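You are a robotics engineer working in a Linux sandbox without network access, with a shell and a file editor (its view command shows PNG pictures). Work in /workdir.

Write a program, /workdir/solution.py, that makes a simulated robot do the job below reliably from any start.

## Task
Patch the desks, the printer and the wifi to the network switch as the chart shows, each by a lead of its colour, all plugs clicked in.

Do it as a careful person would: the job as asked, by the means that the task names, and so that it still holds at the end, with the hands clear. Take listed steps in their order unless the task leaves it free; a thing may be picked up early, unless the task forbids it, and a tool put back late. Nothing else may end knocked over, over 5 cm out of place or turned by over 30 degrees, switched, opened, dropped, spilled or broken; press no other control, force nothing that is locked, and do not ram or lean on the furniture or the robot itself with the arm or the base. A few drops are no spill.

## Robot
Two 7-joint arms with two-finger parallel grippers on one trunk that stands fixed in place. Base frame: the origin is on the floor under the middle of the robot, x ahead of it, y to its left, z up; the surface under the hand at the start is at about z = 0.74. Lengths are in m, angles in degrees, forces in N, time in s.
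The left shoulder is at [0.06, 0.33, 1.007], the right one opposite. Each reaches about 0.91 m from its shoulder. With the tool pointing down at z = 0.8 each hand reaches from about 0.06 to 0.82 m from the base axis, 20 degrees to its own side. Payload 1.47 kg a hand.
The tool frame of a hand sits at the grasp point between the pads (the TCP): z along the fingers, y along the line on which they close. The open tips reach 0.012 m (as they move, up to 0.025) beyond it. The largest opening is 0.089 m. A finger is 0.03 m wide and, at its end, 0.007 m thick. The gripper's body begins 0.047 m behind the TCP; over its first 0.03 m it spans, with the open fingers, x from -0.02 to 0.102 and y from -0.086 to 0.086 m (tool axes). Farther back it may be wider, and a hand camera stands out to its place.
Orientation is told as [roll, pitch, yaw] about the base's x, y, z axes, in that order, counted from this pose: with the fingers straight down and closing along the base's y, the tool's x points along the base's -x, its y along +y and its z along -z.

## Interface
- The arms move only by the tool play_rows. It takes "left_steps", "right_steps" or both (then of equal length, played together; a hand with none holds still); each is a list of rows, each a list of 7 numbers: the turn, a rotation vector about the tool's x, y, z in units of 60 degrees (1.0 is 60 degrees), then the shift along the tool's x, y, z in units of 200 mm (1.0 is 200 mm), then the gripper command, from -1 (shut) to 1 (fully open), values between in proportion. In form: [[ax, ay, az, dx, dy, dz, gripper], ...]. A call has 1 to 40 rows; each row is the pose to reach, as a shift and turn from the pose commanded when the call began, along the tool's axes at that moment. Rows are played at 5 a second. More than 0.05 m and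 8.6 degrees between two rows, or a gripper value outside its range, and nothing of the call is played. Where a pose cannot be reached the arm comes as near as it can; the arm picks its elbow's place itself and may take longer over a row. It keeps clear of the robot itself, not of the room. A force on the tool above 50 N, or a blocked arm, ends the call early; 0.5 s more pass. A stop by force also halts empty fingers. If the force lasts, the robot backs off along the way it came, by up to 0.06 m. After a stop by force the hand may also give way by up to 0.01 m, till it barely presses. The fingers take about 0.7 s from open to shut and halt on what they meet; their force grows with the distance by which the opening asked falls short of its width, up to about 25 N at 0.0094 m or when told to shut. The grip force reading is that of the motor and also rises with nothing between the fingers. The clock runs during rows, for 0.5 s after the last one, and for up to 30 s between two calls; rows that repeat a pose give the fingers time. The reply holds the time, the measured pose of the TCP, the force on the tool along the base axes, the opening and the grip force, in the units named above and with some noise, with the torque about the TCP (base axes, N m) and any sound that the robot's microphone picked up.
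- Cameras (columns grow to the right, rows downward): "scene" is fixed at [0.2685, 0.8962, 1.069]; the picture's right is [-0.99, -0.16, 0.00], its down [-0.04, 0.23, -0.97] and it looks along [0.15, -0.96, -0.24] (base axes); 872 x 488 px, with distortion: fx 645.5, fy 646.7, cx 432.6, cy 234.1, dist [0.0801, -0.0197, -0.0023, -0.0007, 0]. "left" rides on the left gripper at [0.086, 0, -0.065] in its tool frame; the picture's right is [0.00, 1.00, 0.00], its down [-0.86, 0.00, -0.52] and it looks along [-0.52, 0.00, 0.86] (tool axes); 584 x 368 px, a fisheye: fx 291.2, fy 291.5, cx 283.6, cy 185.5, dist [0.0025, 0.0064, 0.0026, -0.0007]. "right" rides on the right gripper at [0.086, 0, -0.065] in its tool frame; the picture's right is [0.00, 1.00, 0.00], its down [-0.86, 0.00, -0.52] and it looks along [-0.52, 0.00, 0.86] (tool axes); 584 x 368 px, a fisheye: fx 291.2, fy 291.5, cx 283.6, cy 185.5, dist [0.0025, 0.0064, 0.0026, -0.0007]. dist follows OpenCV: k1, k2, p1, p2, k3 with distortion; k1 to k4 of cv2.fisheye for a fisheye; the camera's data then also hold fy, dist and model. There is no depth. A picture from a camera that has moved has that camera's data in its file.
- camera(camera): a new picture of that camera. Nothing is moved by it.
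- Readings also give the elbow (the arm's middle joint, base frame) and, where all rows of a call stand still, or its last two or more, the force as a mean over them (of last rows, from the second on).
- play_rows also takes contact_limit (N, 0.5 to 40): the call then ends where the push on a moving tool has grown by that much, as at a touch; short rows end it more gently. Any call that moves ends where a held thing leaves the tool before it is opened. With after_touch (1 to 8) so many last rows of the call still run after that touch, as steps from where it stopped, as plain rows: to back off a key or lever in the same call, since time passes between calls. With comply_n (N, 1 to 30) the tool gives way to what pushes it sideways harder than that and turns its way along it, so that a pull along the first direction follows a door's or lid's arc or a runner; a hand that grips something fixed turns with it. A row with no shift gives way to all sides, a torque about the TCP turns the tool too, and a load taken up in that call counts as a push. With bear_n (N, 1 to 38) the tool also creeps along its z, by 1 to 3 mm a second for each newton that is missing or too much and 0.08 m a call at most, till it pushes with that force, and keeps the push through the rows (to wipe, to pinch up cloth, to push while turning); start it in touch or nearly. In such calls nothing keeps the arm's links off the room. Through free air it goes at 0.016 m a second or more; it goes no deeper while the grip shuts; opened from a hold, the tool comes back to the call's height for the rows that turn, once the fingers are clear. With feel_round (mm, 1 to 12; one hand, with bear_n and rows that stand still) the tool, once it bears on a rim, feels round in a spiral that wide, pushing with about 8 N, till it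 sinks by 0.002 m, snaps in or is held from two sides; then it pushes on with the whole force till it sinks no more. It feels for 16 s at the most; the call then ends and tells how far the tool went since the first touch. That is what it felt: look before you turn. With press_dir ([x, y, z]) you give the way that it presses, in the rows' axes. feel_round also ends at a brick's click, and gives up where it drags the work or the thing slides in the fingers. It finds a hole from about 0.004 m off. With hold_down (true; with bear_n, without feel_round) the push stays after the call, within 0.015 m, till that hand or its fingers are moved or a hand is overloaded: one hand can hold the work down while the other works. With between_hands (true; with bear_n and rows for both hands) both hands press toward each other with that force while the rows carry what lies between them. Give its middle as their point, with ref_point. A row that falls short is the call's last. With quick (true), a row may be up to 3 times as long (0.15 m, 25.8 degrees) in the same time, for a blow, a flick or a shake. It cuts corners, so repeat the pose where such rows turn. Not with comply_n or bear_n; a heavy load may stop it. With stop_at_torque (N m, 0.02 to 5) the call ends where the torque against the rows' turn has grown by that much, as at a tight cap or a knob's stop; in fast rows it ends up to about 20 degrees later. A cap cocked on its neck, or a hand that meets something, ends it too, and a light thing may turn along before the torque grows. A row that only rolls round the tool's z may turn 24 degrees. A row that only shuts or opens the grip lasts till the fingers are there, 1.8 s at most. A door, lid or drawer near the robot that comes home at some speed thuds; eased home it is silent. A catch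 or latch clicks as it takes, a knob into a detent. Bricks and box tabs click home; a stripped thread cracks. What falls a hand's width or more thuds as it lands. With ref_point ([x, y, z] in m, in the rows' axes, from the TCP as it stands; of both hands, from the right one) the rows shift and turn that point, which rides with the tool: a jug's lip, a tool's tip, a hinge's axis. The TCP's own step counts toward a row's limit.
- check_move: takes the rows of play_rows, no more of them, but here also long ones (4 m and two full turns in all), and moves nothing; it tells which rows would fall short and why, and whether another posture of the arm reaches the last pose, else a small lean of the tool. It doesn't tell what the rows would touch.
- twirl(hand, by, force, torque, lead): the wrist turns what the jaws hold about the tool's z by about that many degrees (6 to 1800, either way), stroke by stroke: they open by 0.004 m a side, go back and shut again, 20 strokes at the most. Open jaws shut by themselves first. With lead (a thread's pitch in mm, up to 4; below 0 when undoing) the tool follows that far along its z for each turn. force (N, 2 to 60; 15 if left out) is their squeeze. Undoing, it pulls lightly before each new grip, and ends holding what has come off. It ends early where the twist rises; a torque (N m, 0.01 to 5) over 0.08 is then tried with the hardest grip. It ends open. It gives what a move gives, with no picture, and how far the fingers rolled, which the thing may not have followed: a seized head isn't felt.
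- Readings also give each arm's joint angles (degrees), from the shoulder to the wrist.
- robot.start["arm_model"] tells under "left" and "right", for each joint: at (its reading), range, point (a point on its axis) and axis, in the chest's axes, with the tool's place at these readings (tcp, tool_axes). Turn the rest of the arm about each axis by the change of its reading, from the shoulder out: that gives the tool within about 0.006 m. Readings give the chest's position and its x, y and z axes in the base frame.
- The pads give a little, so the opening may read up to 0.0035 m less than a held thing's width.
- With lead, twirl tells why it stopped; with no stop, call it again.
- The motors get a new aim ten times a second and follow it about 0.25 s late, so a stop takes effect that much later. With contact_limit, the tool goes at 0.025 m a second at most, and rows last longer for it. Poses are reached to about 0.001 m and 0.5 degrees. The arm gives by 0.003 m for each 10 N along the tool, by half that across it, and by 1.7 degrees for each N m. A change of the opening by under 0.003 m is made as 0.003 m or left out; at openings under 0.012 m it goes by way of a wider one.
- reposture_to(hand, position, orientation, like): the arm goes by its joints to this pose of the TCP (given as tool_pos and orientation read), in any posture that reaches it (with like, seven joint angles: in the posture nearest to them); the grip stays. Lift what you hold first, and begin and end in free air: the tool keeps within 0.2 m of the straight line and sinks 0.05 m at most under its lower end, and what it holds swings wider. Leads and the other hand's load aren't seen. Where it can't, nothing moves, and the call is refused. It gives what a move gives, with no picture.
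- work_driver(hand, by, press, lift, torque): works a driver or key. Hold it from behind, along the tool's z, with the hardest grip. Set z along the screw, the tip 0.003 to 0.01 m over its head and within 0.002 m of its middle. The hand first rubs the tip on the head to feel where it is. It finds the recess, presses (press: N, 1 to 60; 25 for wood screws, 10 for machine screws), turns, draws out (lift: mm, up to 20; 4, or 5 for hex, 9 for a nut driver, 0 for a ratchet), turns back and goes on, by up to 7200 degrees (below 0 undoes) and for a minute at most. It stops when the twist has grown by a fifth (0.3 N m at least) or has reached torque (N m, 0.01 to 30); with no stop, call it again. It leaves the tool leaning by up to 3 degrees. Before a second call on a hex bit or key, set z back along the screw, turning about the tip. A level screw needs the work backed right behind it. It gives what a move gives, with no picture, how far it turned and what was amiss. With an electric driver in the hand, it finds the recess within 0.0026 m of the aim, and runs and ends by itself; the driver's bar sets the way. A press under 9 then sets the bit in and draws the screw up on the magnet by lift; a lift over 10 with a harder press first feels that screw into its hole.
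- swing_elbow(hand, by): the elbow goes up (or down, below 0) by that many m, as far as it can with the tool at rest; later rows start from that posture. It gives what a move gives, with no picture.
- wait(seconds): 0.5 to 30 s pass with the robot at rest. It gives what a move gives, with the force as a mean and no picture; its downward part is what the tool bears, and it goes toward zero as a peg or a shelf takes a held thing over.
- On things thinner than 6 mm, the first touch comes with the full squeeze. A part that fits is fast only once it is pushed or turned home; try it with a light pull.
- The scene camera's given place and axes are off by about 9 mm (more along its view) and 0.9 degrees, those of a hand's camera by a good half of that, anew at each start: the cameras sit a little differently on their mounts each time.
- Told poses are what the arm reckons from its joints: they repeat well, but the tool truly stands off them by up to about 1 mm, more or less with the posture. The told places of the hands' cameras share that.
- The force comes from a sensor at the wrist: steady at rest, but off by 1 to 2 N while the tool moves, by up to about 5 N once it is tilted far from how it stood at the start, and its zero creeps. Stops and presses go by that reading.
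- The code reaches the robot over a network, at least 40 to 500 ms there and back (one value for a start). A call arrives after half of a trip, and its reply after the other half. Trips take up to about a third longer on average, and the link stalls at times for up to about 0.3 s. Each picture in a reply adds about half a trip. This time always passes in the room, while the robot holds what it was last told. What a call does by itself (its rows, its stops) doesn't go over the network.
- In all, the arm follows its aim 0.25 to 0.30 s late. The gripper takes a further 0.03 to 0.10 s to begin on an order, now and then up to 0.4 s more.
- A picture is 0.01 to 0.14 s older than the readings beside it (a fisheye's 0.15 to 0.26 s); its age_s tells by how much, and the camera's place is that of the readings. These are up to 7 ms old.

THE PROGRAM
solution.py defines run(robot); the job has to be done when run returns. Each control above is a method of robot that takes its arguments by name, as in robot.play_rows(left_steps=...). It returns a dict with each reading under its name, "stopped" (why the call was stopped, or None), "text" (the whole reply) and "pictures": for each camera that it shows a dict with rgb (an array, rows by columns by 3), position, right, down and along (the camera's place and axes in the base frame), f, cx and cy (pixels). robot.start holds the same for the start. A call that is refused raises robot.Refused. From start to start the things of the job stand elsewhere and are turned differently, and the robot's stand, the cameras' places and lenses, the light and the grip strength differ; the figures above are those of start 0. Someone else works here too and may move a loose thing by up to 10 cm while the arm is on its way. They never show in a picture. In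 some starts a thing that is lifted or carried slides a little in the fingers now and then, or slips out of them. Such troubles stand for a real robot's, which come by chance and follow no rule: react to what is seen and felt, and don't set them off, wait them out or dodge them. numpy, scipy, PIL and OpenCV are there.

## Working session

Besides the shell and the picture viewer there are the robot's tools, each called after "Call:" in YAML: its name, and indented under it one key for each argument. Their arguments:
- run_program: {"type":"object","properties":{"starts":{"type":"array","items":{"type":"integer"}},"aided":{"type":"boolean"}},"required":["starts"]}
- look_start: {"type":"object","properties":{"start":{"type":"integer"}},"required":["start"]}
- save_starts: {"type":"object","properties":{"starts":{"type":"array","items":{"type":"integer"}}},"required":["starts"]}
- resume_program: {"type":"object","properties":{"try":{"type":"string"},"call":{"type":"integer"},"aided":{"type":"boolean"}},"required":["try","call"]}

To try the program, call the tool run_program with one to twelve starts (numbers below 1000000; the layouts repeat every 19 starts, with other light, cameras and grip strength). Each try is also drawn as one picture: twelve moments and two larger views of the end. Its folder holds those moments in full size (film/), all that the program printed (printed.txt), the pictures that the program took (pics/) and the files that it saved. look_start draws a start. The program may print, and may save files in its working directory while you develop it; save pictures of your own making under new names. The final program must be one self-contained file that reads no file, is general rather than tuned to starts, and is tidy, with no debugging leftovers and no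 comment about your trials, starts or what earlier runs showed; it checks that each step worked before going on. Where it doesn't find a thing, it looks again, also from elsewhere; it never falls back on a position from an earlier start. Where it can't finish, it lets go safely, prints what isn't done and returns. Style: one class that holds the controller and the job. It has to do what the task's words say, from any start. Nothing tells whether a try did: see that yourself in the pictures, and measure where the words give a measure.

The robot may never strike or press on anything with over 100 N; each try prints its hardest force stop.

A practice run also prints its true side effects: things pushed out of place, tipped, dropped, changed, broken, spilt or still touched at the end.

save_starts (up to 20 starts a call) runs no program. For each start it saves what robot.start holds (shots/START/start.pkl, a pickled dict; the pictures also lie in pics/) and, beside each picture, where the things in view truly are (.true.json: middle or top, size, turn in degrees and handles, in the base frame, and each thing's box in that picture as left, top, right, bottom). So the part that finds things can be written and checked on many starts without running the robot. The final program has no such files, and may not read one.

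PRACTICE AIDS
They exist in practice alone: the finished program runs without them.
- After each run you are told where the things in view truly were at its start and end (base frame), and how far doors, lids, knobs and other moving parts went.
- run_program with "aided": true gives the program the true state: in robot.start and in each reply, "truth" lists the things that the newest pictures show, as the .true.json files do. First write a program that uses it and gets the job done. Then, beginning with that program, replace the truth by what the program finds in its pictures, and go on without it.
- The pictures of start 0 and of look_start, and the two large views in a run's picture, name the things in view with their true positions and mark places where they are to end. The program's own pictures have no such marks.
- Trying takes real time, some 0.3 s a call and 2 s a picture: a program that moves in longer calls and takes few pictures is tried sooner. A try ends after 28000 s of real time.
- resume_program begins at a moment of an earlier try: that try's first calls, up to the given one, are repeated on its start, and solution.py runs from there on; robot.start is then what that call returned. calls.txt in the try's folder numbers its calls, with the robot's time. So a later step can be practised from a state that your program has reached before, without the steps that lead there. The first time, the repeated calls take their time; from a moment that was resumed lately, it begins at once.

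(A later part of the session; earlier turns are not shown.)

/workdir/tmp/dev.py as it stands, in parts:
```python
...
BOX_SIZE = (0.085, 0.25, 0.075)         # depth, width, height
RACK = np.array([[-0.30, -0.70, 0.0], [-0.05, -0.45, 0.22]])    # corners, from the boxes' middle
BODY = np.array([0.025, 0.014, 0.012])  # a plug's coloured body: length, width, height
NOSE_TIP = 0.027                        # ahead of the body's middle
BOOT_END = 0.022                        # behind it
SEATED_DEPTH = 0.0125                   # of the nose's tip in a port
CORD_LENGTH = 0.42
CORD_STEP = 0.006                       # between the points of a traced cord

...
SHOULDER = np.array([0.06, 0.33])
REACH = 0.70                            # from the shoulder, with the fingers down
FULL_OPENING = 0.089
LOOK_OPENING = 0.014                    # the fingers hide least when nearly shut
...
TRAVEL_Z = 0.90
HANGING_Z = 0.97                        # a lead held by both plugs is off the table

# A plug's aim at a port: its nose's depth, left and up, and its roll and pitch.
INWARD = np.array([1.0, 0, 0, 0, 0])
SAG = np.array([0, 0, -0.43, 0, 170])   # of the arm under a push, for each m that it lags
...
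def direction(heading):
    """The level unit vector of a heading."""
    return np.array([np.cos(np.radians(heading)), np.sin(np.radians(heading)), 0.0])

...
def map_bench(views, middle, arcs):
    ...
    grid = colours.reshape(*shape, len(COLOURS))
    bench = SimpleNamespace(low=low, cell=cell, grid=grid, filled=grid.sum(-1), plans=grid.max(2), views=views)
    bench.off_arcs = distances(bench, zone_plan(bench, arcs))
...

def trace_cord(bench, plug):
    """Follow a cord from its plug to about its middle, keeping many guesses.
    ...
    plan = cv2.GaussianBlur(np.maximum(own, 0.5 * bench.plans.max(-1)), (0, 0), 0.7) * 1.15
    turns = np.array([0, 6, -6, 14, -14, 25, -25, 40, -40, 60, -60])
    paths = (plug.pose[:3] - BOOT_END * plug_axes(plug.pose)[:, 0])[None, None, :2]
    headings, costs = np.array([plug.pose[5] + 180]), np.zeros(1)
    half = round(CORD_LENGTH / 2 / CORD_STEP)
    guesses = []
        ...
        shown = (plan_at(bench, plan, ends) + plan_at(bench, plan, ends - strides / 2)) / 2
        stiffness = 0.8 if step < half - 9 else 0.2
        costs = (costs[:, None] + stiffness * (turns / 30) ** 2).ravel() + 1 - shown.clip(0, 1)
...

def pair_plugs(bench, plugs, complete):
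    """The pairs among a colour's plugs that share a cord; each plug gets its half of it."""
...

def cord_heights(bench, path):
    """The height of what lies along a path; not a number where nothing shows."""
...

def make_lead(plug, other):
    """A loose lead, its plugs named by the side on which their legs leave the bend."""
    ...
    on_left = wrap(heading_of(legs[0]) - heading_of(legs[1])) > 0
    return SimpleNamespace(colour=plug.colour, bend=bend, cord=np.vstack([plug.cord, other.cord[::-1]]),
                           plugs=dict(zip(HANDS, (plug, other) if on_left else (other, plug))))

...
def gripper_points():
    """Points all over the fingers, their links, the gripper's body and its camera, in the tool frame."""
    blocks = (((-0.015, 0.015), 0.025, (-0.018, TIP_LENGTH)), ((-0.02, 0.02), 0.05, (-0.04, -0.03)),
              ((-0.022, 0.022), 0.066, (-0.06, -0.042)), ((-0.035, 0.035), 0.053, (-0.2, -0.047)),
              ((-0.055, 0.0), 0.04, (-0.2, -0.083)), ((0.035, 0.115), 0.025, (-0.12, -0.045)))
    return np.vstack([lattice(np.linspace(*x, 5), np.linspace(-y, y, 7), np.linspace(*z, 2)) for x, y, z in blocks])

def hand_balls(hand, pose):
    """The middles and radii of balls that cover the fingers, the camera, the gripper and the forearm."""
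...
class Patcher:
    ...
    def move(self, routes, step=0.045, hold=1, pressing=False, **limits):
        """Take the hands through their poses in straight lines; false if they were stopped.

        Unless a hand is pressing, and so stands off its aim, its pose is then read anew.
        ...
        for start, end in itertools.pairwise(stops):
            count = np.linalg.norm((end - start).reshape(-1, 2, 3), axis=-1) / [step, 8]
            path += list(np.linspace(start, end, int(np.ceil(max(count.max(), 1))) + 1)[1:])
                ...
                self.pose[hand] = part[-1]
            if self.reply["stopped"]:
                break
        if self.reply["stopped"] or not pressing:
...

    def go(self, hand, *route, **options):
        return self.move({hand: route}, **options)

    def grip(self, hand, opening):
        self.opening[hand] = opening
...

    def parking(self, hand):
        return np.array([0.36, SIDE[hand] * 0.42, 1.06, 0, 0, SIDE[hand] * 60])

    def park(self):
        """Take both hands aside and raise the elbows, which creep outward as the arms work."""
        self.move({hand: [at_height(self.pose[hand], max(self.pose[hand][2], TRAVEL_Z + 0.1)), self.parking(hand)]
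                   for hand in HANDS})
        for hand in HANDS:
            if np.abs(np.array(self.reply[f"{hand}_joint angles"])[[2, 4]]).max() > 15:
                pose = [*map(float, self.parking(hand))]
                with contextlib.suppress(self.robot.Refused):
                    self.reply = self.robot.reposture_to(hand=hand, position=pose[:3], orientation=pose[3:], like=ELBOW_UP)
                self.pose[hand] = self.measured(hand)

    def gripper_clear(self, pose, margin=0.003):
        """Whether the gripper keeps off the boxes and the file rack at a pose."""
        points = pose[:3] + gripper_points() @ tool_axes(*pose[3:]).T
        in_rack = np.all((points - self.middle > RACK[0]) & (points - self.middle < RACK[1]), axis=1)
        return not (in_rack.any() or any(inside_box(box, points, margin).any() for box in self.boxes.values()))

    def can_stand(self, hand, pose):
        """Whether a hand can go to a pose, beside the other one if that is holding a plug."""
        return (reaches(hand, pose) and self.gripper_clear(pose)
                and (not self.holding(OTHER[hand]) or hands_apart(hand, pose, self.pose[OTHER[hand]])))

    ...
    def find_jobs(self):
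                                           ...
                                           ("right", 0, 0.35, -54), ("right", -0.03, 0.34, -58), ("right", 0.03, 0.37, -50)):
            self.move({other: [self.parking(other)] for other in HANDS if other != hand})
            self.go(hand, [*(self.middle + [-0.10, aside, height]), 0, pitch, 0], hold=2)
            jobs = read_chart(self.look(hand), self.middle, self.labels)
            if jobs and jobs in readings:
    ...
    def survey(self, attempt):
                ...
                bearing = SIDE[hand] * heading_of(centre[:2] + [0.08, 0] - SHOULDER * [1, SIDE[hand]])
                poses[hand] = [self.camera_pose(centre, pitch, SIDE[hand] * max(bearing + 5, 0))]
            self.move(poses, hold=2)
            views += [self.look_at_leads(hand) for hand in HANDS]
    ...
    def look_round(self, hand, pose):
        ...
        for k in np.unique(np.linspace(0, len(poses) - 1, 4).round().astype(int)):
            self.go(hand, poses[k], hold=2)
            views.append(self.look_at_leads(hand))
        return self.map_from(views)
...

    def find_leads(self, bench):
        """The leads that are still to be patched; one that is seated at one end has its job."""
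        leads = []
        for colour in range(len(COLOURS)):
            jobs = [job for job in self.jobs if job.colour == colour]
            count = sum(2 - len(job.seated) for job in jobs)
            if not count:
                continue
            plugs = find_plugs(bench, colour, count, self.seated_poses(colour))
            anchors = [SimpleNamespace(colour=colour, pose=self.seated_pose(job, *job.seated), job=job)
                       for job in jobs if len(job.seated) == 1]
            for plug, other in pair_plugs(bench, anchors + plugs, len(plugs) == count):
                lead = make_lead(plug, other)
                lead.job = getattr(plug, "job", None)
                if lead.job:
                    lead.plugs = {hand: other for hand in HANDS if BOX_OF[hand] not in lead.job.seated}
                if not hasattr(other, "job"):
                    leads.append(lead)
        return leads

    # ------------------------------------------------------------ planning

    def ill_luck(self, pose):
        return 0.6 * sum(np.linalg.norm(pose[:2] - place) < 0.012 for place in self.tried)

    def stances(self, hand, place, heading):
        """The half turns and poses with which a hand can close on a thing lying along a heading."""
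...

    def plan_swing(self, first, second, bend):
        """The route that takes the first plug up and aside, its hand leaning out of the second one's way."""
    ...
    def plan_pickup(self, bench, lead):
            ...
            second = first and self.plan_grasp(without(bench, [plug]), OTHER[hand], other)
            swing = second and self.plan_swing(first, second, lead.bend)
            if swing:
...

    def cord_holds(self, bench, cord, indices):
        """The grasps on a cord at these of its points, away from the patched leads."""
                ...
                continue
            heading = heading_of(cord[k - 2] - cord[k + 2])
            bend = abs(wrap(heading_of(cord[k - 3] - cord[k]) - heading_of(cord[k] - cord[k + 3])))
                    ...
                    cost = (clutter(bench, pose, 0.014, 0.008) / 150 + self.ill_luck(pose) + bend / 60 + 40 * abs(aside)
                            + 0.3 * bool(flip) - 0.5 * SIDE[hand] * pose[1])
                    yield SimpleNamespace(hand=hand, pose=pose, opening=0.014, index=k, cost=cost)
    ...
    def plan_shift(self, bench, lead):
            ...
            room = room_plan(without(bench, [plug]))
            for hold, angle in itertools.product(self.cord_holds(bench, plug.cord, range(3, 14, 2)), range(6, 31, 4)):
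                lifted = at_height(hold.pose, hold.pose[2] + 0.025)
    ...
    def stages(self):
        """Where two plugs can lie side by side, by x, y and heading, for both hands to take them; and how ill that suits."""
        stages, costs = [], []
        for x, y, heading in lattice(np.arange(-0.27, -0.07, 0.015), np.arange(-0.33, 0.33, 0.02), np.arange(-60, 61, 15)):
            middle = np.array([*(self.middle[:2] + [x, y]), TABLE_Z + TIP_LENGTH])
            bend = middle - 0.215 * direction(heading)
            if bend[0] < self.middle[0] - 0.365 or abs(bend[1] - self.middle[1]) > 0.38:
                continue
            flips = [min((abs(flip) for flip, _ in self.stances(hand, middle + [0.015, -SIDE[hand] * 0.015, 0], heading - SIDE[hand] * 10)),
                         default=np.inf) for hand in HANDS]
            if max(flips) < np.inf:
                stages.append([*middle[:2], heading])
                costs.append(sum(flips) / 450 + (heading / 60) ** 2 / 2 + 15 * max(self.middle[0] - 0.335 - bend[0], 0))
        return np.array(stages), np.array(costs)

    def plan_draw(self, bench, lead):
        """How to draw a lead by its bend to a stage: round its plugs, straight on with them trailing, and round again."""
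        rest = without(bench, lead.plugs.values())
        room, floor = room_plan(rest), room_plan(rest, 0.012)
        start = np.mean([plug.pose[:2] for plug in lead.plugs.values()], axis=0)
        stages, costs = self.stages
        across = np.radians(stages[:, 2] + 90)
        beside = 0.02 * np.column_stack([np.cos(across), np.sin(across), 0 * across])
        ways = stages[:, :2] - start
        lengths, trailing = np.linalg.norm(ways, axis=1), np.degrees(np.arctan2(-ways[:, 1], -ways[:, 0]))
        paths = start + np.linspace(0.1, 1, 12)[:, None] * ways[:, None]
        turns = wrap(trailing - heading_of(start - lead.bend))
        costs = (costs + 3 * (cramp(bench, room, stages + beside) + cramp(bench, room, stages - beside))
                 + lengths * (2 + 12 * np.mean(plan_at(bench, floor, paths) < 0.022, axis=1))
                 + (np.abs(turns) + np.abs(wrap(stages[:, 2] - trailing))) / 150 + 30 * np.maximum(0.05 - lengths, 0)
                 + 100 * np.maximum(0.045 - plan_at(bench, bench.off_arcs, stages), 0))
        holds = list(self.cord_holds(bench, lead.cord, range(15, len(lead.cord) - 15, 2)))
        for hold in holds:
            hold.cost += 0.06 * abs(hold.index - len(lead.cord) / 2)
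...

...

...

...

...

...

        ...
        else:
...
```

View /workdir/tmp/a.png

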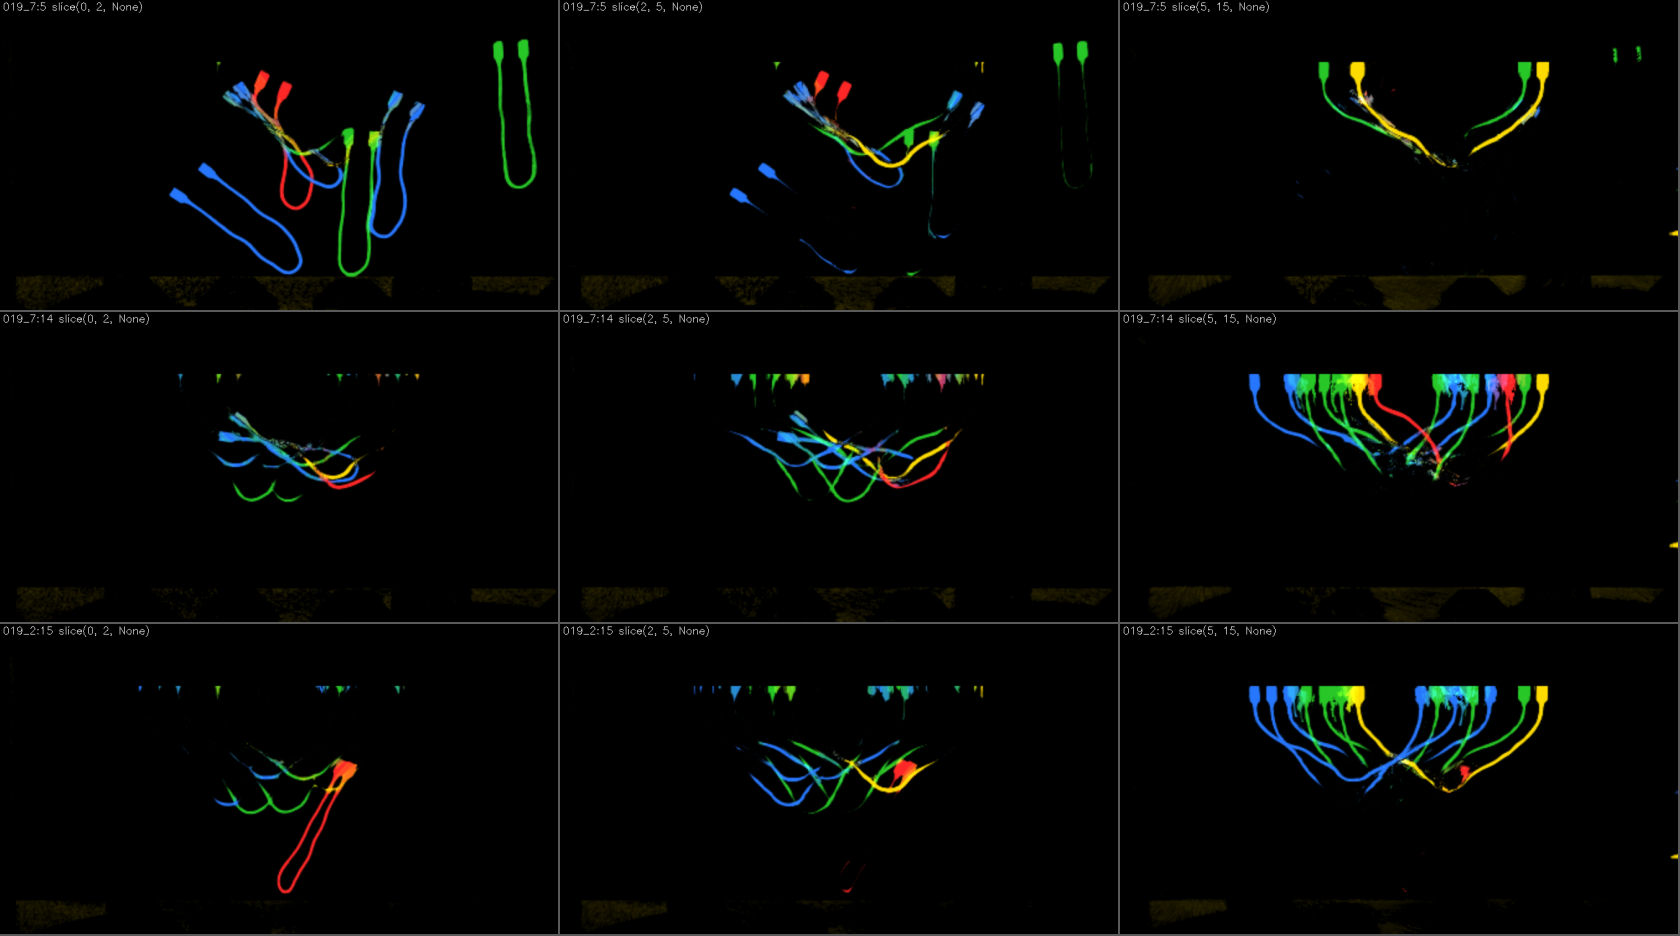

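```bash
cd /workdir; cat > tmp/e1.py <<'EOF'
exec(open('/workdir/ed.py').read())
# ---- constants
sub(A,'''RACK = np.array([[-0.30, -0.70, 0.0], [-0.05, -0.45, 0.22]])    # corners, from the boxes' middle
''','''TABLE_DEPTH = 0.35                      # from the front edge to the boxes
RACK = np.array([[-0.30, -0.70, 0.0], [-0.02, -0.45, 0.255]])   # corners, from the boxes' middle
''')
sub(A,'''REACH = 0.70                            # from the shoulder, with the fingers down
''','''REACH = 0.70                            # of the wrist from the shoulder, at the bench's height
FAR_TILT = 8                            # of a hand, back toward the robot, for a port beyond that
''')
sub(A,'''HANGING_Z = 0.97                        # a lead held by both plugs is off the table
''','''HANGING_Z = 0.97                        # a lead held by both plugs is off the table
PARKING_Z = 1.06                        # over the file rack
GRIP_HEIGHT = TIP_LENGTH - 0.001        # over a plug's middle: the fingers pass over cords and seated plugs
''')
# ---- moving
sub(E,'''        """Take the hands through their poses in straight lines; false if they were stopped.
''','''        """Take the hands through their poses in straight lines; false if they were stopped or fell short.
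''')
sub(E,'''/ [step, 8]''','''/ [step, min(600 * step, 8)]''')
between(E,'''            if self.reply["stopped"]:
                break''','''    def go(self''','''            stopped = self.reply["stopped"] or "out of reach" in self.reply["text"]
            if stopped:
                break
        if stopped or not pressing:
            self.pose.update({hand: self.measured(hand) for hand in routes})
        return not stopped

''')
sub(E,'''    def grip(self, hand, opening):''','''    def travel(self, poses, **options):
        """Take the hands through free air, over the file rack if it is in the way; after a stop, up."""
        lines = {hand: np.linspace(self.pose[hand], pose, 16) for hand, pose in poses.items()}
        blocked = [k for k, pose in enumerate(lines.get("right", [])) if self.middle is not None and self.in_rack(pose)]
        stops = [max(blocked[0] - 1, 0), min(blocked[-1] + 1, 15)] if blocked else []
        routes = {hand: [*(at_height(pose, PARKING_Z) if hand == "right" else pose for pose in line[stops]), line[-1]]
                  for hand, line in lines.items()}
        arrived = self.move(routes, **options)
        if self.reply["stopped"]:
            self.move({hand: [self.pose[hand] + [0, 0, 0.05, 0, 0, 0]] for hand in poses}, step=0.01)
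        elbow = self.reply["right_elbow"]
        if self.middle is not None and elbow[1] < self.middle[1] + RACK[1, 1] + 0.05 and elbow[2] < PARKING_Z + 0.1:
            with contextlib.suppress(self.robot.Refused):
                self.reply = self.robot.swing_elbow(hand="right", by=0.15)
        return arrived

    def grip(self, hand, opening):''')
between(E,'''    def parking(self''','''    def can_stand(''','''    def parking(self, hand):
        return np.array([0.36, SIDE[hand] * 0.42, PARKING_Z, 0, 0, SIDE[hand] * 60])

    def park(self):
        """Take both hands aside and raise the elbows, which creep outward as the arms work."""
        self.move({hand: [at_height(self.pose[hand], max(self.pose[hand][2], TRAVEL_Z))] for hand in HANDS}, hold=0)
        if not any(self.travel({hand: self.parking(hand) for hand in HANDS}) for _ in range(3)):
            return
        for hand in HANDS:
            if np.abs(np.array(self.reply[f"{hand}_joint angles"])[[2, 4]]).max() > 15:
                pose = [*map(float, self.parking(hand))]
                with contextlib.suppress(self.robot.Refused):
                    self.reply = self.robot.reposture_to(hand=hand, position=pose[:3], orientation=pose[3:], like=ELBOW_UP)
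                self.pose[hand] = self.measured(hand)

    def in_rack(self, pose):
        points = gripper_at(pose) - self.middle
        return np.all((points > RACK[0]) & (points < RACK[1]), axis=1).any()

    def gripper_clear(self, pose, margin=0.003):
        """Whether the gripper keeps off the boxes and the file rack at a pose."""
        return not (self.in_rack(pose) or any(inside_box(box, gripper_at(pose), margin).any() for box in self.boxes.values()))

''')
sub(D,'''    """Points all over the fingers, their links, the gripper's body and its camera, in the tool frame."""''','''    """Points all over the fingers, their links, the gripper's body, its camera and the wrist, in the tool frame."""''')
sub(D,'''((0.035, 0.115), 0.025, (-0.12, -0.045)))''','''((0.035, 0.115), 0.025, (-0.12, -0.045)),
              ((-0.05, 0.05), 0.05, (-WRIST - 0.03, -WRIST + 0.03)))''')
sub(D,'''def hand_balls(''','''def gripper_at(pose):
    return pose[:3] + gripper_points() @ tool_axes(*pose[3:]).T


def hand_balls(''')
sub(E,'''            self.move({other: [self.parking(other)] for other in HANDS if other != hand})
            self.go(hand, [*(self.middle + [-0.10, aside, height]), 0, pitch, 0], hold=2)
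''','''            self.travel({OTHER[hand]: self.parking(OTHER[hand])})
            self.travel({hand: np.array([*(self.middle + [-0.10, aside, height]), 0, pitch, 0])}, hold=2)
''')
sub(E,'''                poses[hand] = [self.camera_pose(centre, pitch, SIDE[hand] * max(bearing + 5, 0))]
            self.move(poses, hold=2)''','''                poses[hand] = self.camera_pose(centre, pitch, SIDE[hand] * max(bearing + 12, 0))
            self.travel(poses, hold=2)''')
sub(E,'''            self.go(hand, poses[k], hold=2)
''','''            self.travel({hand: poses[k]}, hold=2)
''')
between(E,'''        above = at_height(pose, max(pose[2] + 0.07''','''    def take(''','''        poses = {other: self.parking(other) for other in HANDS if not self.holding(other)}
        above = at_height(pose, max(pose[2] + 0.07, TABLE_Z + 0.105))
        if not (self.travel({**poses, hand: at_height(pose, TRAVEL_Z)}, hold=0) and self.go(hand, above, hold=2)):
            return False
        miss = self.pose[hand] - above
        return np.linalg.norm(miss[:3]) < 0.006 and np.linalg.norm(miss[3:]) < 3

''')
sub(E,'''pose[2] + 0.0055:''','''pose[2] + 0.004:''')
sub(E,'''        self.go(second.hand, self.parking(second.hand))
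''','''        self.travel({second.hand: self.parking(second.hand)})
''')
sub(E,'''                self.go(hand, at_height(self.pose[hand], HANGING_Z), self.parking(hand))
''','''                self.travel({hand: self.parking(hand)})
''')
sub(E,'''        if len(grasps) == 2 and not (self.carry({hand: [at_height(self.pose[hand], HANGING_Z)] for hand in poses}) and self.move(
                {hand: [at_height(pose - [0.16, 0, 0, 0, 0, 0], HANGING_Z)] for hand, pose in poses.items()}, step=0.025)):
            return False
''','''        if len(grasps) == 2 and not (self.carry({hand: [at_height(self.pose[hand], HANGING_Z)] for hand in poses}) and self.travel(
                {hand: at_height(pose - [0.16, 0, 0, 0, 0, 0], HANGING_Z) for hand, pose in poses.items()}, step=0.025)):
            return False
''')
# ---- grasps
between(E,'''    def stances(''','''    def plan_swing(''','''    def stances(self, hand, place, heading, tilt=0):
        """The half turns and poses with which a hand can close on a thing lying along a heading."""
        for flip in (0, SIDE[hand] * 180):
            pose = np.array([*place, 0, tilt if flip else -tilt, wrap(heading) + flip])
            if self.can_stand(hand, pose):
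                yield flip, pose

    def plan_grasp(self, bench, hand, plug, job, daring=1):
        """A hand's best grasp on a plug, or none if the fingers have no room."""
        tilt = 0 if reaches(hand, self.seated_pose(job, BOX_OF[hand]) - [0.0085, 0, 0, 0, 0, 0], any_yaw=True) else FAR_TILT
        grasps = []
        for back, back_cost in ((0.0085, 0), (0.0045, 0.15), (0.0125, 0.1)):
            place = plug.pose[:3] - back * direction(plug.pose[5]) + GRIP_HEIGHT * UP
            for (flip, pose), (opening, opening_cost) in itertools.product(
                    self.stances(hand, place, plug.pose[5], tilt), ((0.028, 0), (0.023, 0.1), (0.019, 0.3))):
                risk = clutter(bench, pose, opening, BODY[1]) / 150 + self.ill_luck(pose)
                if risk < daring:
                    grasps.append(SimpleNamespace(hand=hand, plug=plug, flip=flip, pose=pose, opening=opening, back=back, pitch=tilt,
                                                  cost=risk + back_cost + opening_cost + 0.4 * bool(flip)))
        return min(grasps, key=lambda grasp: grasp.cost, default=None)

''')
sub(E,'''reaches(hand, self.seated_pose(job, BOX_OF[hand]) - [0.0085, 0, 0, 0, 0, 0], any_yaw=True) else FAR_TILT''','''np.hypot(*(self.seated_pose(job, BOX_OF[hand])[:2] - SHOULDER * [1, SIDE[hand]])) < REACH else FAR_TILT''')
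between(E,'''        if lead.job:
            grasp = self.plan_grasp''','''            swing = second and''','''        job = self.job_for(lead)
        if lead.job:
            grasp = self.plan_grasp(bench, *next(iter(lead.plugs.items())), job)
            return grasp and SimpleNamespace(grasps=[grasp], swing=[], cost=grasp.cost)
        if not lead.sure or min(plan_at(bench, bench.off_arcs, plug.pose) for plug in lead.plugs.values()) < 0.01:
            return None
        plans = []
        for hand, plug in lead.plugs.items():
            other = lead.plugs[OTHER[hand]]
            first = self.plan_grasp(bench, hand, plug, job)
            second = first and self.plan_grasp(without(bench, [plug]), OTHER[hand], other, job)
''')
sub(E,'''        pose = np.array([*(found[:3] - grasp.back * direction(found[5]) + (TIP_LENGTH - grasp.depth) * UP), 0, 0, grasp.pose[5] + turn])
''','''        pose = np.array([*(found[:3] - grasp.back * direction(found[5]) + GRIP_HEIGHT * UP), *grasp.pose[3:5], grasp.pose[5] + turn])
''')
sub(E,'''        offset = self.measured(hand)[:3] - found[:3]
        grasp.ahead, grasp.below, grasp.pitch = -offset @ direction(found[5]), offset[2], 0.0
''','''        offset = (found[:3] - self.measured(hand)[:3]) @ plug_axes(np.array([0, 0, 0, 0, -grasp.pitch, found[5]]))
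        grasp.ahead, grasp.below = offset[0], -offset[2]
''')
sub(E,'''    def pick_up(self, bench, plan, others):''','''    def pick_up(self, bench, plan, job, others):''')
sub(E,'''self.plan_grasp(near, second.hand, plug)''','''self.plan_grasp(near, second.hand, plug, job, daring=3)''')
sub(E,'''self.pick_up(bench, lead.pickup, others)''','''self.pick_up(bench, lead.pickup, job, others)''')
sub(E,'''            self.tried.append(lead.pickup.grasps[0].pose[:2])
''','''            self.tried += [grasp.pose[:2] for grasp in lead.pickup.grasps]
''')
sub(E,'''[-0.0085, 0, TIP_LENGTH - 0.004, 0, 0, 0]''','''[-0.0085, 0, GRIP_HEIGHT, 0, 0, 0]''')
sub(E,'''            spots = np.linspace(plan.swing[1], leaning(plan.swing[2], first, 0), 6)''','''            spots = np.linspace(plan.swing[0], leaning(plan.swing[2], first, 0), 9)''')
between(E,'''    def find_partner(''','''    def pick_up(''','''    def find_partner(self, grasp, others):
        """Map the second plug of a lead anew, as the first one may have dragged it along, but not up to another lead's."""
        colour, place = grasp.plug.colour, grasp.plug.pose[:2]
        bench = self.look_round(grasp.hand, grasp.pose)
        radius = min([0.11, *(0.6 * np.linalg.norm(other.pose[:2] - place) for other in others if other.colour == colour)])
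        plugs = [plug for plug in find_plugs(bench, colour, 3, self.seated_poses(colour))
                 if np.linalg.norm(plug.pose[:2] - place) < radius]
        return bench, min(plugs, key=lambda plug: np.linalg.norm(plug.pose[:2] - place), default=None)

''')
sub(E,'''others = [plug.pose for other in leads''','''others = [plug for other in leads''')
# ---- push
sub(E,'''[2.5, -2.5, 5, -5, 7, -7, 0, 0]''','''[2.5, -2.5, 5, -5, 0, 0, 0]''')
sub(E,'''            if -load[0] > 16:
                rock = rocks.pop(0)
            depth += min(0.003, ((24 if len(rocks) > 2 else 33) + load[0]) / 2000)
''','''            if -load[0] > 14:
                rock = rocks.pop(0)
            limit = 18 if reached < CATCH_DEPTH else 24 if len(rocks) > 3 else 34
            depth += min(0.003, (limit + load[0]) / 2000)
''')
sub(A,'''SEATED_DEPTH = 0.0125                   # of the nose's tip in a port
''','''SEATED_DEPTH = 0.0125                   # of the nose's tip in a port
CATCH_DEPTH = 0.0075                    # where the catch begins to resist
''')
# ---- pairing, strays
between(C,'''def trace_cord(''','''    turns = np.array''','''def trace_cord(bench, colour, start, heading):
    """Follow a cord for about half its length, keeping many guesses.

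    Gives, for the last few steps, the guesses' paths, headings and costs. A cord that starts on
    the table is not sought up among the patched ones, and one that hangs over the edge may not show.
    """
    own = bench.plans[..., colour]
    if start[2] < TABLE_Z + 0.012:
        own = np.where(bench.off_arcs < 0.025, bench.grid[:, :, :4, colour].max(2), own)
    plan = cv2.GaussianBlur(np.maximum(own, 0.5 * bench.plans.max(-1)), (0, 0), 0.7) * 1.15
''')
sub(C,'''    paths = (plug.pose[:3] - BOOT_END * plug_axes(plug.pose)[:, 0])[None, None, :2]
    headings, costs = np.array([plug.pose[5] + 180]), np.zeros(1)
''','''    paths, headings, costs = start[None, None, :2], np.array([heading]), np.zeros(1)
''')
sub(C,'''        stiffness = 0.8''','''        shown = np.maximum(shown, 0.6 * (ends[:, 0] < bench.edge))
        stiffness = 0.8''')
sub(C,'''plans=grid.max(2), views=views)''','''plans=grid.max(2), views=views,
                            edge=middle[0] - TABLE_DEPTH)''')
between(C,'''def pair_plugs(''','''def cord_heights(''','''def pairings(items):
    """All ways to pair some of the items."""
    if len(items) < 2:
        return [[]]
    first, *rest = items
    return pairings(rest) + [[(first, other), *pairs] for other in rest for pairs in pairings([k for k in rest if k != other])]


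def pair_plugs(bench, plugs, complete):
    """The pairs among a colour's plugs that share a cord, and whether each is beyond doubt.

    Each paired plug gets its half of the cord. If no plug is missing, a poorly seen cord will do.
    """
    traces = [trace_cord(bench, plug.colour, plug.pose[:3] - BOOT_END * plug_axes(plug.pose)[:, 0], plug.pose[5] + 180)
              for plug in plugs]
    joins = {(i, j): join_cords(traces[i], traces[j]) for i, j in itertools.combinations(range(len(plugs)), 2)}
    ranked = sorted((sum(min(joins[pair][0], 60) - (80 if complete else 28) for pair in pairs), pairs)
                    for pairs in pairings(range(len(plugs))))
    for i, j in ranked[0][1]:
        plugs[i].cord, plugs[j].cord = joins[i, j][1:]
        yield plugs[i], plugs[j], next(cost for cost, pairs in ranked if (i, j) not in pairs) > ranked[0][0] + 4


def find_stray(bench, colour, leads):
    """Find a further lead, whose plugs do not show, by its bend; give guesses of the plugs, or none."""
    plan = bench.grid[:, :, :4, colour].max(2)
    for lead in leads:
        cv2.polylines(plan, [plan_cells(bench, lead.cord)], False, 0, 5)
    offsets = lattice(*[bench.cell[0] * np.arange(-25, 26)] * 2)
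    bends = []
    for heading, radius in itertools.product(range(-180, 180, 15), (0.007, 0.011, 0.016, 0.023)):
        along, across = offsets @ direction(heading)[:2], offsets @ direction(heading + 90)[:2]
        off = np.hypot(np.minimum(along, 0), across) - radius
        parts = (((np.abs(off) < 0.0015) & (along < 0), 0.6), ((np.abs(off) < 0.002) & (np.abs(along - 0.015) < 0.015), 0.4),
                 ((np.abs(np.abs(off) - 0.007) < 0.0015) & (along < 0), -0.6))
        match = cv2.filter2D(plan, -1, sum(weight * part / part.sum() for part, weight in parts).reshape(51, 51))
        bends.append((match.max(), heading, radius, np.unravel_index(match.argmax(), match.shape)))
    match, heading, radius, cell = max(bends)
    if match < 0.45:
        return []
    apex, plugs = bench.low + bench.cell * [*cell, 0] - radius * direction(heading), []
    for side in (1, -1):
        start = apex + radius * (0.3 * direction(heading) + 0.7 * direction(heading + side * 90))
        path, end, _ = min(trace_cord(bench, colour, start, heading + side * 45), key=lambda guess: guess[2])
        plugs.append(SimpleNamespace(colour=colour, pose=np.array([*path[-1], TABLE_Z, 0, 0, end]),
                                     cord=np.vstack([path[-3::-1], apex[:2]])))
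    return plugs


''')
sub(C,'''def make_lead(plug, other):''','''def make_lead(plug, other, sure):''')
sub(C,'''cord=np.vstack([plug.cord, other.cord[::-1]]),
''','''cord=np.vstack([plug.cord, other.cord[::-1]]), sure=sure, job=None,
''')
between(E,'''    def find_leads(''','''    # ------------------------------------------------------------ planning''','''    def find_leads(self, bench):
        """The leads that are still to be patched; one that is seated at one end has its job."""
        leads = []
        for colour in range(len(COLOURS)):
            jobs = [job for job in self.jobs if job.colour == colour and len(job.seated) < 2]
            if not jobs:
                continue
            count = sum(2 - len(job.seated) for job in jobs)
            plugs = find_plugs(bench, colour, count, self.seated_poses(colour))
            anchors = [SimpleNamespace(colour=colour, pose=self.seated_pose(job, *job.seated), job=job) for job in jobs if job.seated]
            found = []
            for plug, other, sure in pair_plugs(bench, anchors + plugs, sum(plug.score > 0.5 for plug in plugs) == count):
                lead = make_lead(plug, other, sure)
                if hasattr(plug, "job"):
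                    lead.job, lead.plugs = plug.job, {hand: other for hand in HANDS if BOX_OF[hand] not in plug.job.seated}
                if not hasattr(other, "job"):
                    found.append(lead)
            if len(found) < len(jobs) and not anchors and (guesses := find_stray(bench, colour, found)):
                found.append(make_lead(*guesses, False))
            leads += found
        return leads

''')
# ---- holds, draws
between(E,'''    def cord_holds(''','''            heading = heading_of(cord[k - 2]''','''    def cord_holds(self, bench, colour, cord, indices):
        """The grasps on a cord at those of these points where it is seen on the table; among the patched leads they cost more."""
        heights = cord_heights(bench, cord)
        for k in indices:
            if np.isnan(heights[k]) or cord[k, 0] < bench.edge or plan_at(bench, bench.plans, cord[k])[colour] < 0.4:
                continue
''')
sub(E,'''                            + 0.3 * bool(flip) - 0.5 * SIDE[hand] * pose[1])''','''                            + 0.3 * bool(flip) - 0.5 * SIDE[hand] * pose[1] + 60 * max(0.025 - plan_at(bench, bench.off_arcs, pose), 0))''')
sub(E,'''self.cord_holds(bench, plug.cord, range(3, 14, 2))''','''self.cord_holds(bench, plug.colour, plug.cord, range(3, 14, 2))''')
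between(E,'''        stages, costs = [], []
        for x, y, heading''','''    def plan_move(''','''        stages, costs = [], []
        for x, y, heading in lattice(np.arange(-0.27, -0.07, 0.015), np.arange(-0.33, 0.33, 0.02), np.arange(-60, 61, 15)):
            middle = np.array([*(self.middle[:2] + [x, y]), TABLE_Z + TIP_LENGTH])
            flips = [min((abs(flip) for flip, _ in self.stances(hand, middle + [0.015, -SIDE[hand] * 0.015, 0], heading - SIDE[hand] * 10)),
                         default=np.inf) for hand in HANDS]
            if max(flips) < np.inf:
                stages.append([*middle[:2], heading])
                costs.append(sum(flips) / 450 + (heading / 60) ** 2 / 2)
        return np.array(stages), np.array(costs)

    def plan_draw(self, bench, lead):
        """How to draw a lead by its bend to a stage: round its plugs, straight on with them trailing, and round again."""
        rest = without(bench, lead.plugs.values())
        room, floor = room_plan(rest), room_plan(rest, 0.012)
        start = np.mean([plug.pose[:2] for plug in lead.plugs.values()], axis=0)
        chord = heading_of(start - lead.bend)
        curl = lead.sure * wrap(heading_of(sum(direction(plug.pose[5]) for plug in lead.plugs.values())) - chord)
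        stages, costs = self.stages
        chords, beside = stages[:, 2] - curl, 0.02 * direction(stages[:, 2] + 90).T
        bends = stages[:, :2] - np.linalg.norm(start - lead.bend) * direction(chords).T[:, :2]
        ways = stages[:, :2] - start
        lengths, trailing = np.linalg.norm(ways, axis=1), heading_of(-ways.T)
        paths, laid = (np.linspace(stages[:, :2], end, 12, endpoint=False) for end in (start, bends))
        turns = wrap(trailing - chord)
        costs = (costs + 3 * (cramp(bench, room, stages + beside) + cramp(bench, room, stages - beside))
                 + lengths * (2 + 12 * np.mean(plan_at(bench, floor, paths) < 0.022, axis=0))
                 + 3 * np.mean(plan_at(bench, room, laid) < 0.025, axis=0)
                 + (np.abs(turns) + np.abs(wrap(chords - trailing))) / 150 + 30 * np.maximum(0.05 - lengths, 0)
                 + 100 * np.maximum(0.045 - plan_at(bench, bench.off_arcs, stages), 0)
                 + np.interp(bench.edge - bends[:, 0], [-0.015, 0.015, 0.03], [0, 0.45, 100])
                 + 100 * (np.abs(bends[:, 1] - self.middle[1]) > 0.38))
        holds = list(self.cord_holds(bench, lead.colour, lead.cord, range(15, len(lead.cord) - 15, 2)))
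        for hold in holds:
            hold.cost += 0.06 * abs(hold.index - len(lead.cord) / 2)
        holds.sort(key=lambda hold: -hold.cost)
        holds = {(hold.hand, hold.pose[5] // 60, 2 * hold.index // len(lead.cord)): hold for hold in holds}.values()
        for hold, k in sorted(itertools.product(holds, np.argsort(costs)[:60]), key=lambda pair: pair[0].cost + costs[pair[1]]):
            lifted = at_height(hold.pose, TABLE_Z + (0.06 if plan_at(bench, bench.off_arcs, hold.pose) > 0.02 else 0.085))
            route = [turned(lifted, start, part * turns[k]) for part in (0, 0.33, 0.67, 1)]
            drawn = route[-1] + [*ways[k], 0, 0, 0, 0]
            route += [turned(drawn, stages[k], part * wrap(chords[k] - trailing[k])) for part in (0, 0.33, 0.67, 1)]
            if self.can_follow(hold.hand, route):
                return SimpleNamespace(hold=hold, route=route, cost=hold.cost + costs[k])
        return None

''')
sub(A,'''np.sin(np.radians(heading)), 0.0])''','''np.sin(np.radians(heading)), 0 * heading])''')
sub(E,'''        return (touching and self.plan_shift''','''        return (lead.sure and touching and self.plan_shift''')
sub(E,'''            in_hand = self.in_hand is''','''            trapped = plan_at(bench, off_zone, lead.cord).max() < 0.04
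            in_hand = self.in_hand is''')
sub(E,'''- 10 * bool(lead.job) - 4 * in_hand
''','''- 10 * bool(lead.job) - 4 * in_hand - 3 * trapped
''')
# ---- dev
sub(Z,'''int(open('/workdir/limit.txt').read())''','''26''')
between(Z,'''_pp = pair_plugs''','''def run(robot)''','''_pp = pair_plugs
def pair_plugs(bench, plugs, complete):
    j = list(_pp(bench, plugs, complete))
    if plugs and not complete: print('  pairs', COLOURS[plugs[0].colour], complete, len(j), [round(float(getattr(p, 'score', 9)), 2) for p in plugs])
    return j
''')
sub(Z,'''job={bool(l.job)}", *[f"{h[0]}:{short(p.pose)}/{p.score:.2f}" + (f"/d{p.doubt:.0f}" if hasattr(p, 'doubt') else '') for''','''job={bool(l.job)} sure={l.sure}", *[f"{h[0]}:{short(p.pose)}/{getattr(p, 'score', 0):.2f}" for''')
sub(Z,'''    def camera(s, **kw):''','''    def swing_elbow(s, **kw):
        s.n += 1; L = s.r.swing_elbow(**kw); print(f"      #{s.n} t={L['clock']} ELBOW J={[round(a) for a in L['right_joint angles']]} e={L['right_elbow']}", L['stopped']); return L
    def camera(s, **kw):''')
between(Z,'''        if os.path.exists('/workdir/resume.pkl')''','''        p.run()''','')
EOF
python3 tmp/e1.py && ./build.sh && python3 t21.py 3 019_7:3 019_7:5 019_7:14 019_2:15 019_1:4 019_1:17 019_1:20 019_4:14 019_6:20 019_6:22 019_4:15 019_9:13 | cut -c1-260
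```

```text
1580 solution.py
### 019_7:3
  pairs blue False 2 [0.81, 0.75, 0.71, 0.61, 0.53, 0.4]
  lead red cost=-4.82 pickup=None job=False sure=True l:[0.5522 0.0912 0.7469 0.0 -3.2 -25.0]/0.75 r:[0.5686 0.1277 0.7467 0.0 -3.0 -23.5]/0.72
  lead blue cost=-3.88 pickup=None job=False sure=False l:[0.3955 0.0169 0.7400 0.0 0.0 256.0]/0.00 r:[0.4018 0.0367 0.7400 0.0 0.0 244.0]/0.00
  lead blue cost=-2.38 pickup=None job=False sure=True l:[0.5370 -0.0871 0.7470 0.0 -2.8 -25.9]/0.53 r:[0.5197 -0.1226 0.7461 0.0 -1.1 -26.9]/0.61
  lead green cost=-0.41 pickup=None job=False sure=True l:[0.4799 -0.0127 0.7483 0.0 -6.4 -2.5]/0.51 r:[0.4723 -0.0527 0.7481 0.0 -5.6 -2.6]/0.51
  lead blue cost=1.00 pickup=None job=False sure=True l:[0.6106 0.4587 0.7460 0.0 -0.5 20.4]/0.81 r:[0.6242 0.4210 0.7460 0.0 -0.2 20.2]/0.75
  lead green cost=1.00 pickup=None job=False sure=True l:[0.6143 -0.2542 0.7458 0.0 0.3 2.9]/0.71 r:[0.6170 -0.2941 0.7458 0.0 -0.1 2.9]/0.69
  DRAG draw red {hold={hand=left pose=[0.3798 0.0536 0.7635 0.0 0.0 156.0] opening=0.0140 index=37 cost=0.4394} route=([0.3798 0.0536 0.8000 0.0 0.0 156.0], [0.3725 0.0890 0.8000 0.0 0.0 145.0], [0.3721 0.1262 0.8000 0.0 0.0 133.7], [0.3787 0.1618 0.8000 0.0 0
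  < advance True
time 7.4
### 019_7:5
  pairs blue False 2 [0.74, 0.73, 0.7, 0.65, 0.52]
  pairs green False 2 [0.71, 0.68, 0.52, 0.48]
  lead blue cost=-7.13 pickup=0.25 job=False sure=True l:[0.3825 0.2614 0.7467 0.0 -0.8 55.6]/0.73 r:[0.4223 0.2154 0.7467 0.0 -0.2 52.5]/0.74
  lead blue cost=-5.38 pickup=None job=False sure=False l:[0.3965 0.0161 0.7400 0.0 0.0 260.0]/0.00 r:[0.4017 0.0366 0.7400 0.0 0.0 242.0]/0.00
  lead red cost=-3.73 pickup=None job=False sure=True l:[0.5522 0.0912 0.7469 0.0 -3.2 -25.3]/0.74 r:[0.5687 0.1277 0.7466 0.0 -2.6 -23.2]/0.71
  lead blue cost=-1.91 pickup=None job=False sure=True l:[0.5371 -0.0870 0.7468 0.0 -2.0 -25.3]/0.52 r:[0.5201 -0.1226 0.7467 0.0 -1.0 -25.9]/0.65
  lead green cost=-1.82 pickup=None job=False sure=True l:[0.4805 -0.0124 0.7481 0.0 -5.4 -1.2]/0.52 r:[0.4727 -0.0529 0.7482 0.0 -5.1 -2.7]/0.48
  lead green cost=1.00 pickup=None job=False sure=True l:[0.6146 -0.2539 0.7458 0.0 0.7 3.4]/0.71 r:[0.6173 -0.2941 0.7460 0.0 -1.4 3.0]/0.68
  PATCH blue {'panel': 0, 'switch': 2} {grasps=({hand=right flip=0 pose=[0.4171 0.2087 0.7702 0.0 0.0 52.5] opening=0.0280 back=0.0085 pitch=0 cost=0.0222}, {hand=left flip=0 pose=[0.3777 0.2544 0.7702 0.0 0.0 55.6] opening=0.0280 back=0.0085 pitch=0 cost=0.03
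  < advance True
time 5.4
### 019_7:14
  lead blue cost=-4.96 pickup=None job=False sure=True l:[0.5256 0.1640 0.7491 0.0 -2.1 47.5]/0.53 r:[0.4960 0.1836 0.7505 0.0 -6.9 82.4]/0.60
  DRAG draw blue {hold={hand=left pose=[0.4657 -0.0098 0.7684 0.0 0.0 64.3] opening=0.0140 index=31 cost=6.4976} route=([0.4657 -0.0098 0.8250 0.0 0.0 64.3], [0.4136 0.0117 0.8250 0.0 0.0 47.2], [0.3690 0.0488 0.8250 0.0 0.0 29.5], [0.3384 0.0961 0.8250 0.0 0.
  < advance True
time 3.6
### 019_2:15
  pairs red False 0 [0.64]
  lead red cost=-0.42 pickup=None job=False sure=False l:[0.4669 -0.0488 0.7400 0.0 0.0 -26.0]/0.00 r:[0.4658 -0.0629 0.7400 0.0 0.0 -17.0]/0.00
  DRAG draw red {hold={hand=left pose=[0.2826 0.0239 0.7642 0.0 0.0 152.5] opening=0.0140 index=41 cost=0.3354} route=([0.2826 0.0239 0.8000 0.0 0.0 152.5], [0.2721 -0.0067 0.8000 0.0 0.0 161.8], [0.2667 -0.0397 0.8000 0.0 0.0 171.3], [0.2667 -0.0720 0.8000 0.
  < advance True
time 4.0
### 019_1:4
  pairs blue False 2 [0.79, 0.77, 0.7, 0.67, 0.66, 0.41]
  lead yellow cost=-2.24 pickup=None job=False sure=True l:[0.5297 0.2926 0.7464 0.0 -3.4 -33.6]/0.81 r:[0.5477 0.3606 0.7472 0.0 -0.1 3.5]/0.81
  lead green cost=-1.82 pickup=None job=False sure=True l:[0.6074 0.2434 0.7468 0.0 -2.8 2.4]/0.64 r:[0.6064 0.2016 0.7462 0.0 -1.8 -0.7]/0.55
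  lead blue cost=1.00 pickup=None job=False sure=True l:[0.6462 0.4976 0.7464 0.0 3.5 8.9]/0.77 r:[0.6514 0.4579 0.7462 0.0 0.2 7.5]/0.79
  lead blue cost=1.00 pickup=None job=False sure=False l:[0.5463 -0.0777 0.7400 0.0 0.0 -214.0]/0.00 r:[0.5450 -0.0767 0.7400 0.0 0.0 -217.0]/0.00
  lead green cost=1.76 pickup=1.06 job=False sure=True l:[0.5525 -0.1674 0.7458 0.0 -0.4 18.9]/0.64 r:[0.5646 -0.2056 0.7457 0.0 0.2 18.9]/0.63
  lead blue cost=2.50 pickup=None job=False sure=True l:[0.6756 -0.1955 0.7462 0.0 2.1 29.0]/0.67 r:[0.6545 -0.1615 0.7463 0.0 2.7 29.6]/0.70
  DRAG draw green {hold={hand=left pose=[0.4152 0.2538 0.7651 0.0 0.0 29.9] opening=0.0140 index=29 cost=0.5772} route=([0.4152 0.2538 0.8000 0.0 0.0 29.9], [0.4160 0.1866 0.8000 0.0 0.0 49.8], [0.4407 0.1220 0.8000 0.0 0.0 70.3], [0.4848 0.0714 0.8000 0.0 0.0
  < advance True
time 7.2
### 019_1:17
  lead blue cost=1.00 pickup=None job=False sure=True l:[0.6469 0.4967 0.7463 0.0 0.6 5.6]/0.79 r:[0.6513 0.4570 0.7465 0.0 1.8 6.4]/0.78
  lead blue cost=1.80 pickup=1.1 job=False sure=True l:[0.3791 0.0879 0.7458 0.0 -0.3 -4.4]/0.70 r:[0.3620 0.1399 0.7465 0.0 0.4 29.6]/0.72
  PATCH blue {'panel': 0, 'switch': 2} {grasps=({hand=right flip=0 pose=[0.3546 0.1357 0.7700 0.0 0.0 29.6] opening=0.0280 back=0.0085 pitch=0 cost=0.2220}, {hand=left flip=0 pose=[0.3707 0.0885 0.7693 0.0 0.0 -4.4] opening=0.0280 back=0.0085 pitch=0 cost=0.71
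  < advance True
time 4.2
### 019_1:20
  pairs blue False 1 [0.7, 0.66, 0.6]
  lead blue cost=-2.30 pickup=None job=False sure=False l:[0.3457 0.1543 0.7503 0.0 -2.1 48.0]/0.66 r:[0.3748 0.1195 0.7468 0.0 -5.0 21.0]/0.70
  lead blue cost=-0.38 pickup=None job=False sure=False l:[0.2546 0.0553 0.7400 0.0 0.0 -170.0]/0.00 r:[0.2576 0.0548 0.7400 0.0 0.0 -150.0]/0.00
  DRAG draw blue {hold={hand=right pose=[0.3616 0.1842 0.7893 0.0 0.0 71.5] opening=0.0140 index=45 cost=0.8061} route=([0.3616 0.1842 0.8000 0.0 0.0 71.5], [0.4056 0.1290 0.8000 0.0 0.0 47.1], [0.4229 0.0583 0.8000 0.0 0.0 21.9], [0.4093 -0.0110 0.8000 0.0 0.
  < advance True
time 4.4
### 019_4:14
  lead blue cost=1.00 pickup=None job=False sure=True l:[0.6737 0.3762 0.7470 0.0 -7.1 -30.7]/0.84 r:[0.6537 0.3418 0.7467 0.0 -5.0 -31.1]/0.81
  lead blue cost=1.70 pickup=None job=False sure=True l:[0.3553 0.1311 0.7460 0.0 -2.0 59.4]/0.73 r:[0.4129 0.0999 0.7459 0.0 -1.0 53.6]/0.72
  DRAG draw blue {hold={hand=left pose=[0.4829 0.4452 0.7635 0.0 0.0 127.4] opening=0.0140 index=41 cost=0.2313} route=([0.4829 0.4452 0.8000 0.0 0.0 127.4], [0.4637 0.3688 0.8000 0.0 0.0 150.1], [0.4762 0.2886 0.8000 0.0 0.0 173.5], [0.5178 0.2218 0.8000 0.0 
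  < advance True
time 3.9
### 019_6:20
  lead blue cost=1.00 pickup=None job=False sure=True l:[0.6429 -0.2621 0.7461 0.0 -1.1 10.0]/0.79 r:[0.6332 -0.2208 0.7464 0.0 1.3 12.3]/0.82
  lead blue cost=1.00 pickup=None job=False sure=True l:[0.6893 0.4169 0.7460 0.0 -0.3 -11.6]/0.67 r:[0.6776 0.3766 0.7463 0.0 -2.7 -16.7]/0.76
  lead yellow cost=1.00 pickup=None job=False sure=True l:[0.5140 0.2887 0.7473 0.0 -0.6 -15.1]/0.83 r:[0.5106 0.2590 0.7469 0.0 -0.5 -15.2]/0.83
  DRAG draw blue {hold={hand=right pose=[0.5055 -0.1490 0.7635 0.0 0.0 -39.2] opening=0.0140 index=23 cost=0.7827} route=([0.5055 -0.1490 0.8000 0.0 0.0 -39.2], [0.4996 -0.1582 0.8000 0.0 0.0 -35.4], [0.4942 -0.1679 0.8000 0.0 0.0 -31.4], [0.4896 -0.1778 0.800
  < advance True
time 5.0
### 019_6:22
  lead blue cost=-5.68 pickup=None job=False sure=True l:[0.5397 -0.0561 0.7664 0.0 -2.1 48.1]/0.79 r:[0.4959 -0.0858 0.7474 0.0 -2.8 12.9]/0.66
  lead blue cost=1.00 pickup=None job=False sure=True l:[0.6891 0.4168 0.7461 0.0 0.8 -11.8]/0.67 r:[0.6774 0.3765 0.7461 0.0 -1.8 -16.5]/0.76
  lead yellow cost=1.00 pickup=None job=False sure=True l:[0.5140 0.2890 0.7468 0.0 -1.4 -15.5]/0.83 r:[0.5106 0.2591 0.7465 0.0 -1.8 -15.2]/0.84
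  DRAG draw blue {hold={hand=left pose=[0.3937 0.0342 0.7635 0.0 0.0 -26.5] opening=0.0140 index=37 cost=0.1164} route=([0.3937 0.0342 0.8000 0.0 0.0 -26.5], [0.3607 -0.0286 0.8000 0.0 0.0 -1.3], [0.3580 -0.1016 0.8000 0.0 0.0 24.6], [0.3863 -0.1667 0.8000 0.0
  < advance True
time 5.0
### 019_4:15
  lead blue cost=-4.98 pickup=None job=False sure=True l:[0.4313 0.2221 0.7461 0.0 -1.1 42.6]/0.77 r:[0.4991 0.1665 0.7471 0.0 6.2 34.2]/0.80
  lead blue cost=3.20 pickup=None job=False sure=True l:[0.3560 0.1318 0.7463 0.0 -1.0 56.5]/0.69 r:[0.4118 0.1005 0.7474 0.0 -0.1 55.7]/0.65
  DRAG draw blue {hold={hand=left pose=[0.3438 0.0491 0.7705 0.0 0.0 26.7] opening=0.0140 index=29 cost=0.5764} route=([0.3438 0.0491 0.8000 0.0 0.0 26.7], [0.3309 0.0609 0.8000 0.0 0.0 21.4], [0.3189 0.0743 0.8000 0.0 0.0 16.0], [0.3084 0.0883 0.8000 0.0 0.0 
  < advance True
time 3.9
### 019_9:13
  lead blue cost=1.00 pickup=None job=False sure=True l:[0.5596 0.4509 0.7467 0.0 -2.9 -14.9]/0.79 r:[0.5500 0.4121 0.7466 0.0 -1.9 -14.5]/0.79
  DRAG draw blue {hold={hand=left pose=[0.3661 0.4552 0.7661 0.0 0.0 146.5] opening=0.0140 index=43 cost=0.4648} route=([0.3661 0.4552 0.8000 0.0 0.0 146.5], [0.3725 0.3774 0.8000 0.0 0.0 170.2], [0.4111 0.3069 0.8000 0.0 0.0 194.6], [0.4732 0.2597 0.8000 0.0 
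  < advance True
time 3.5
```

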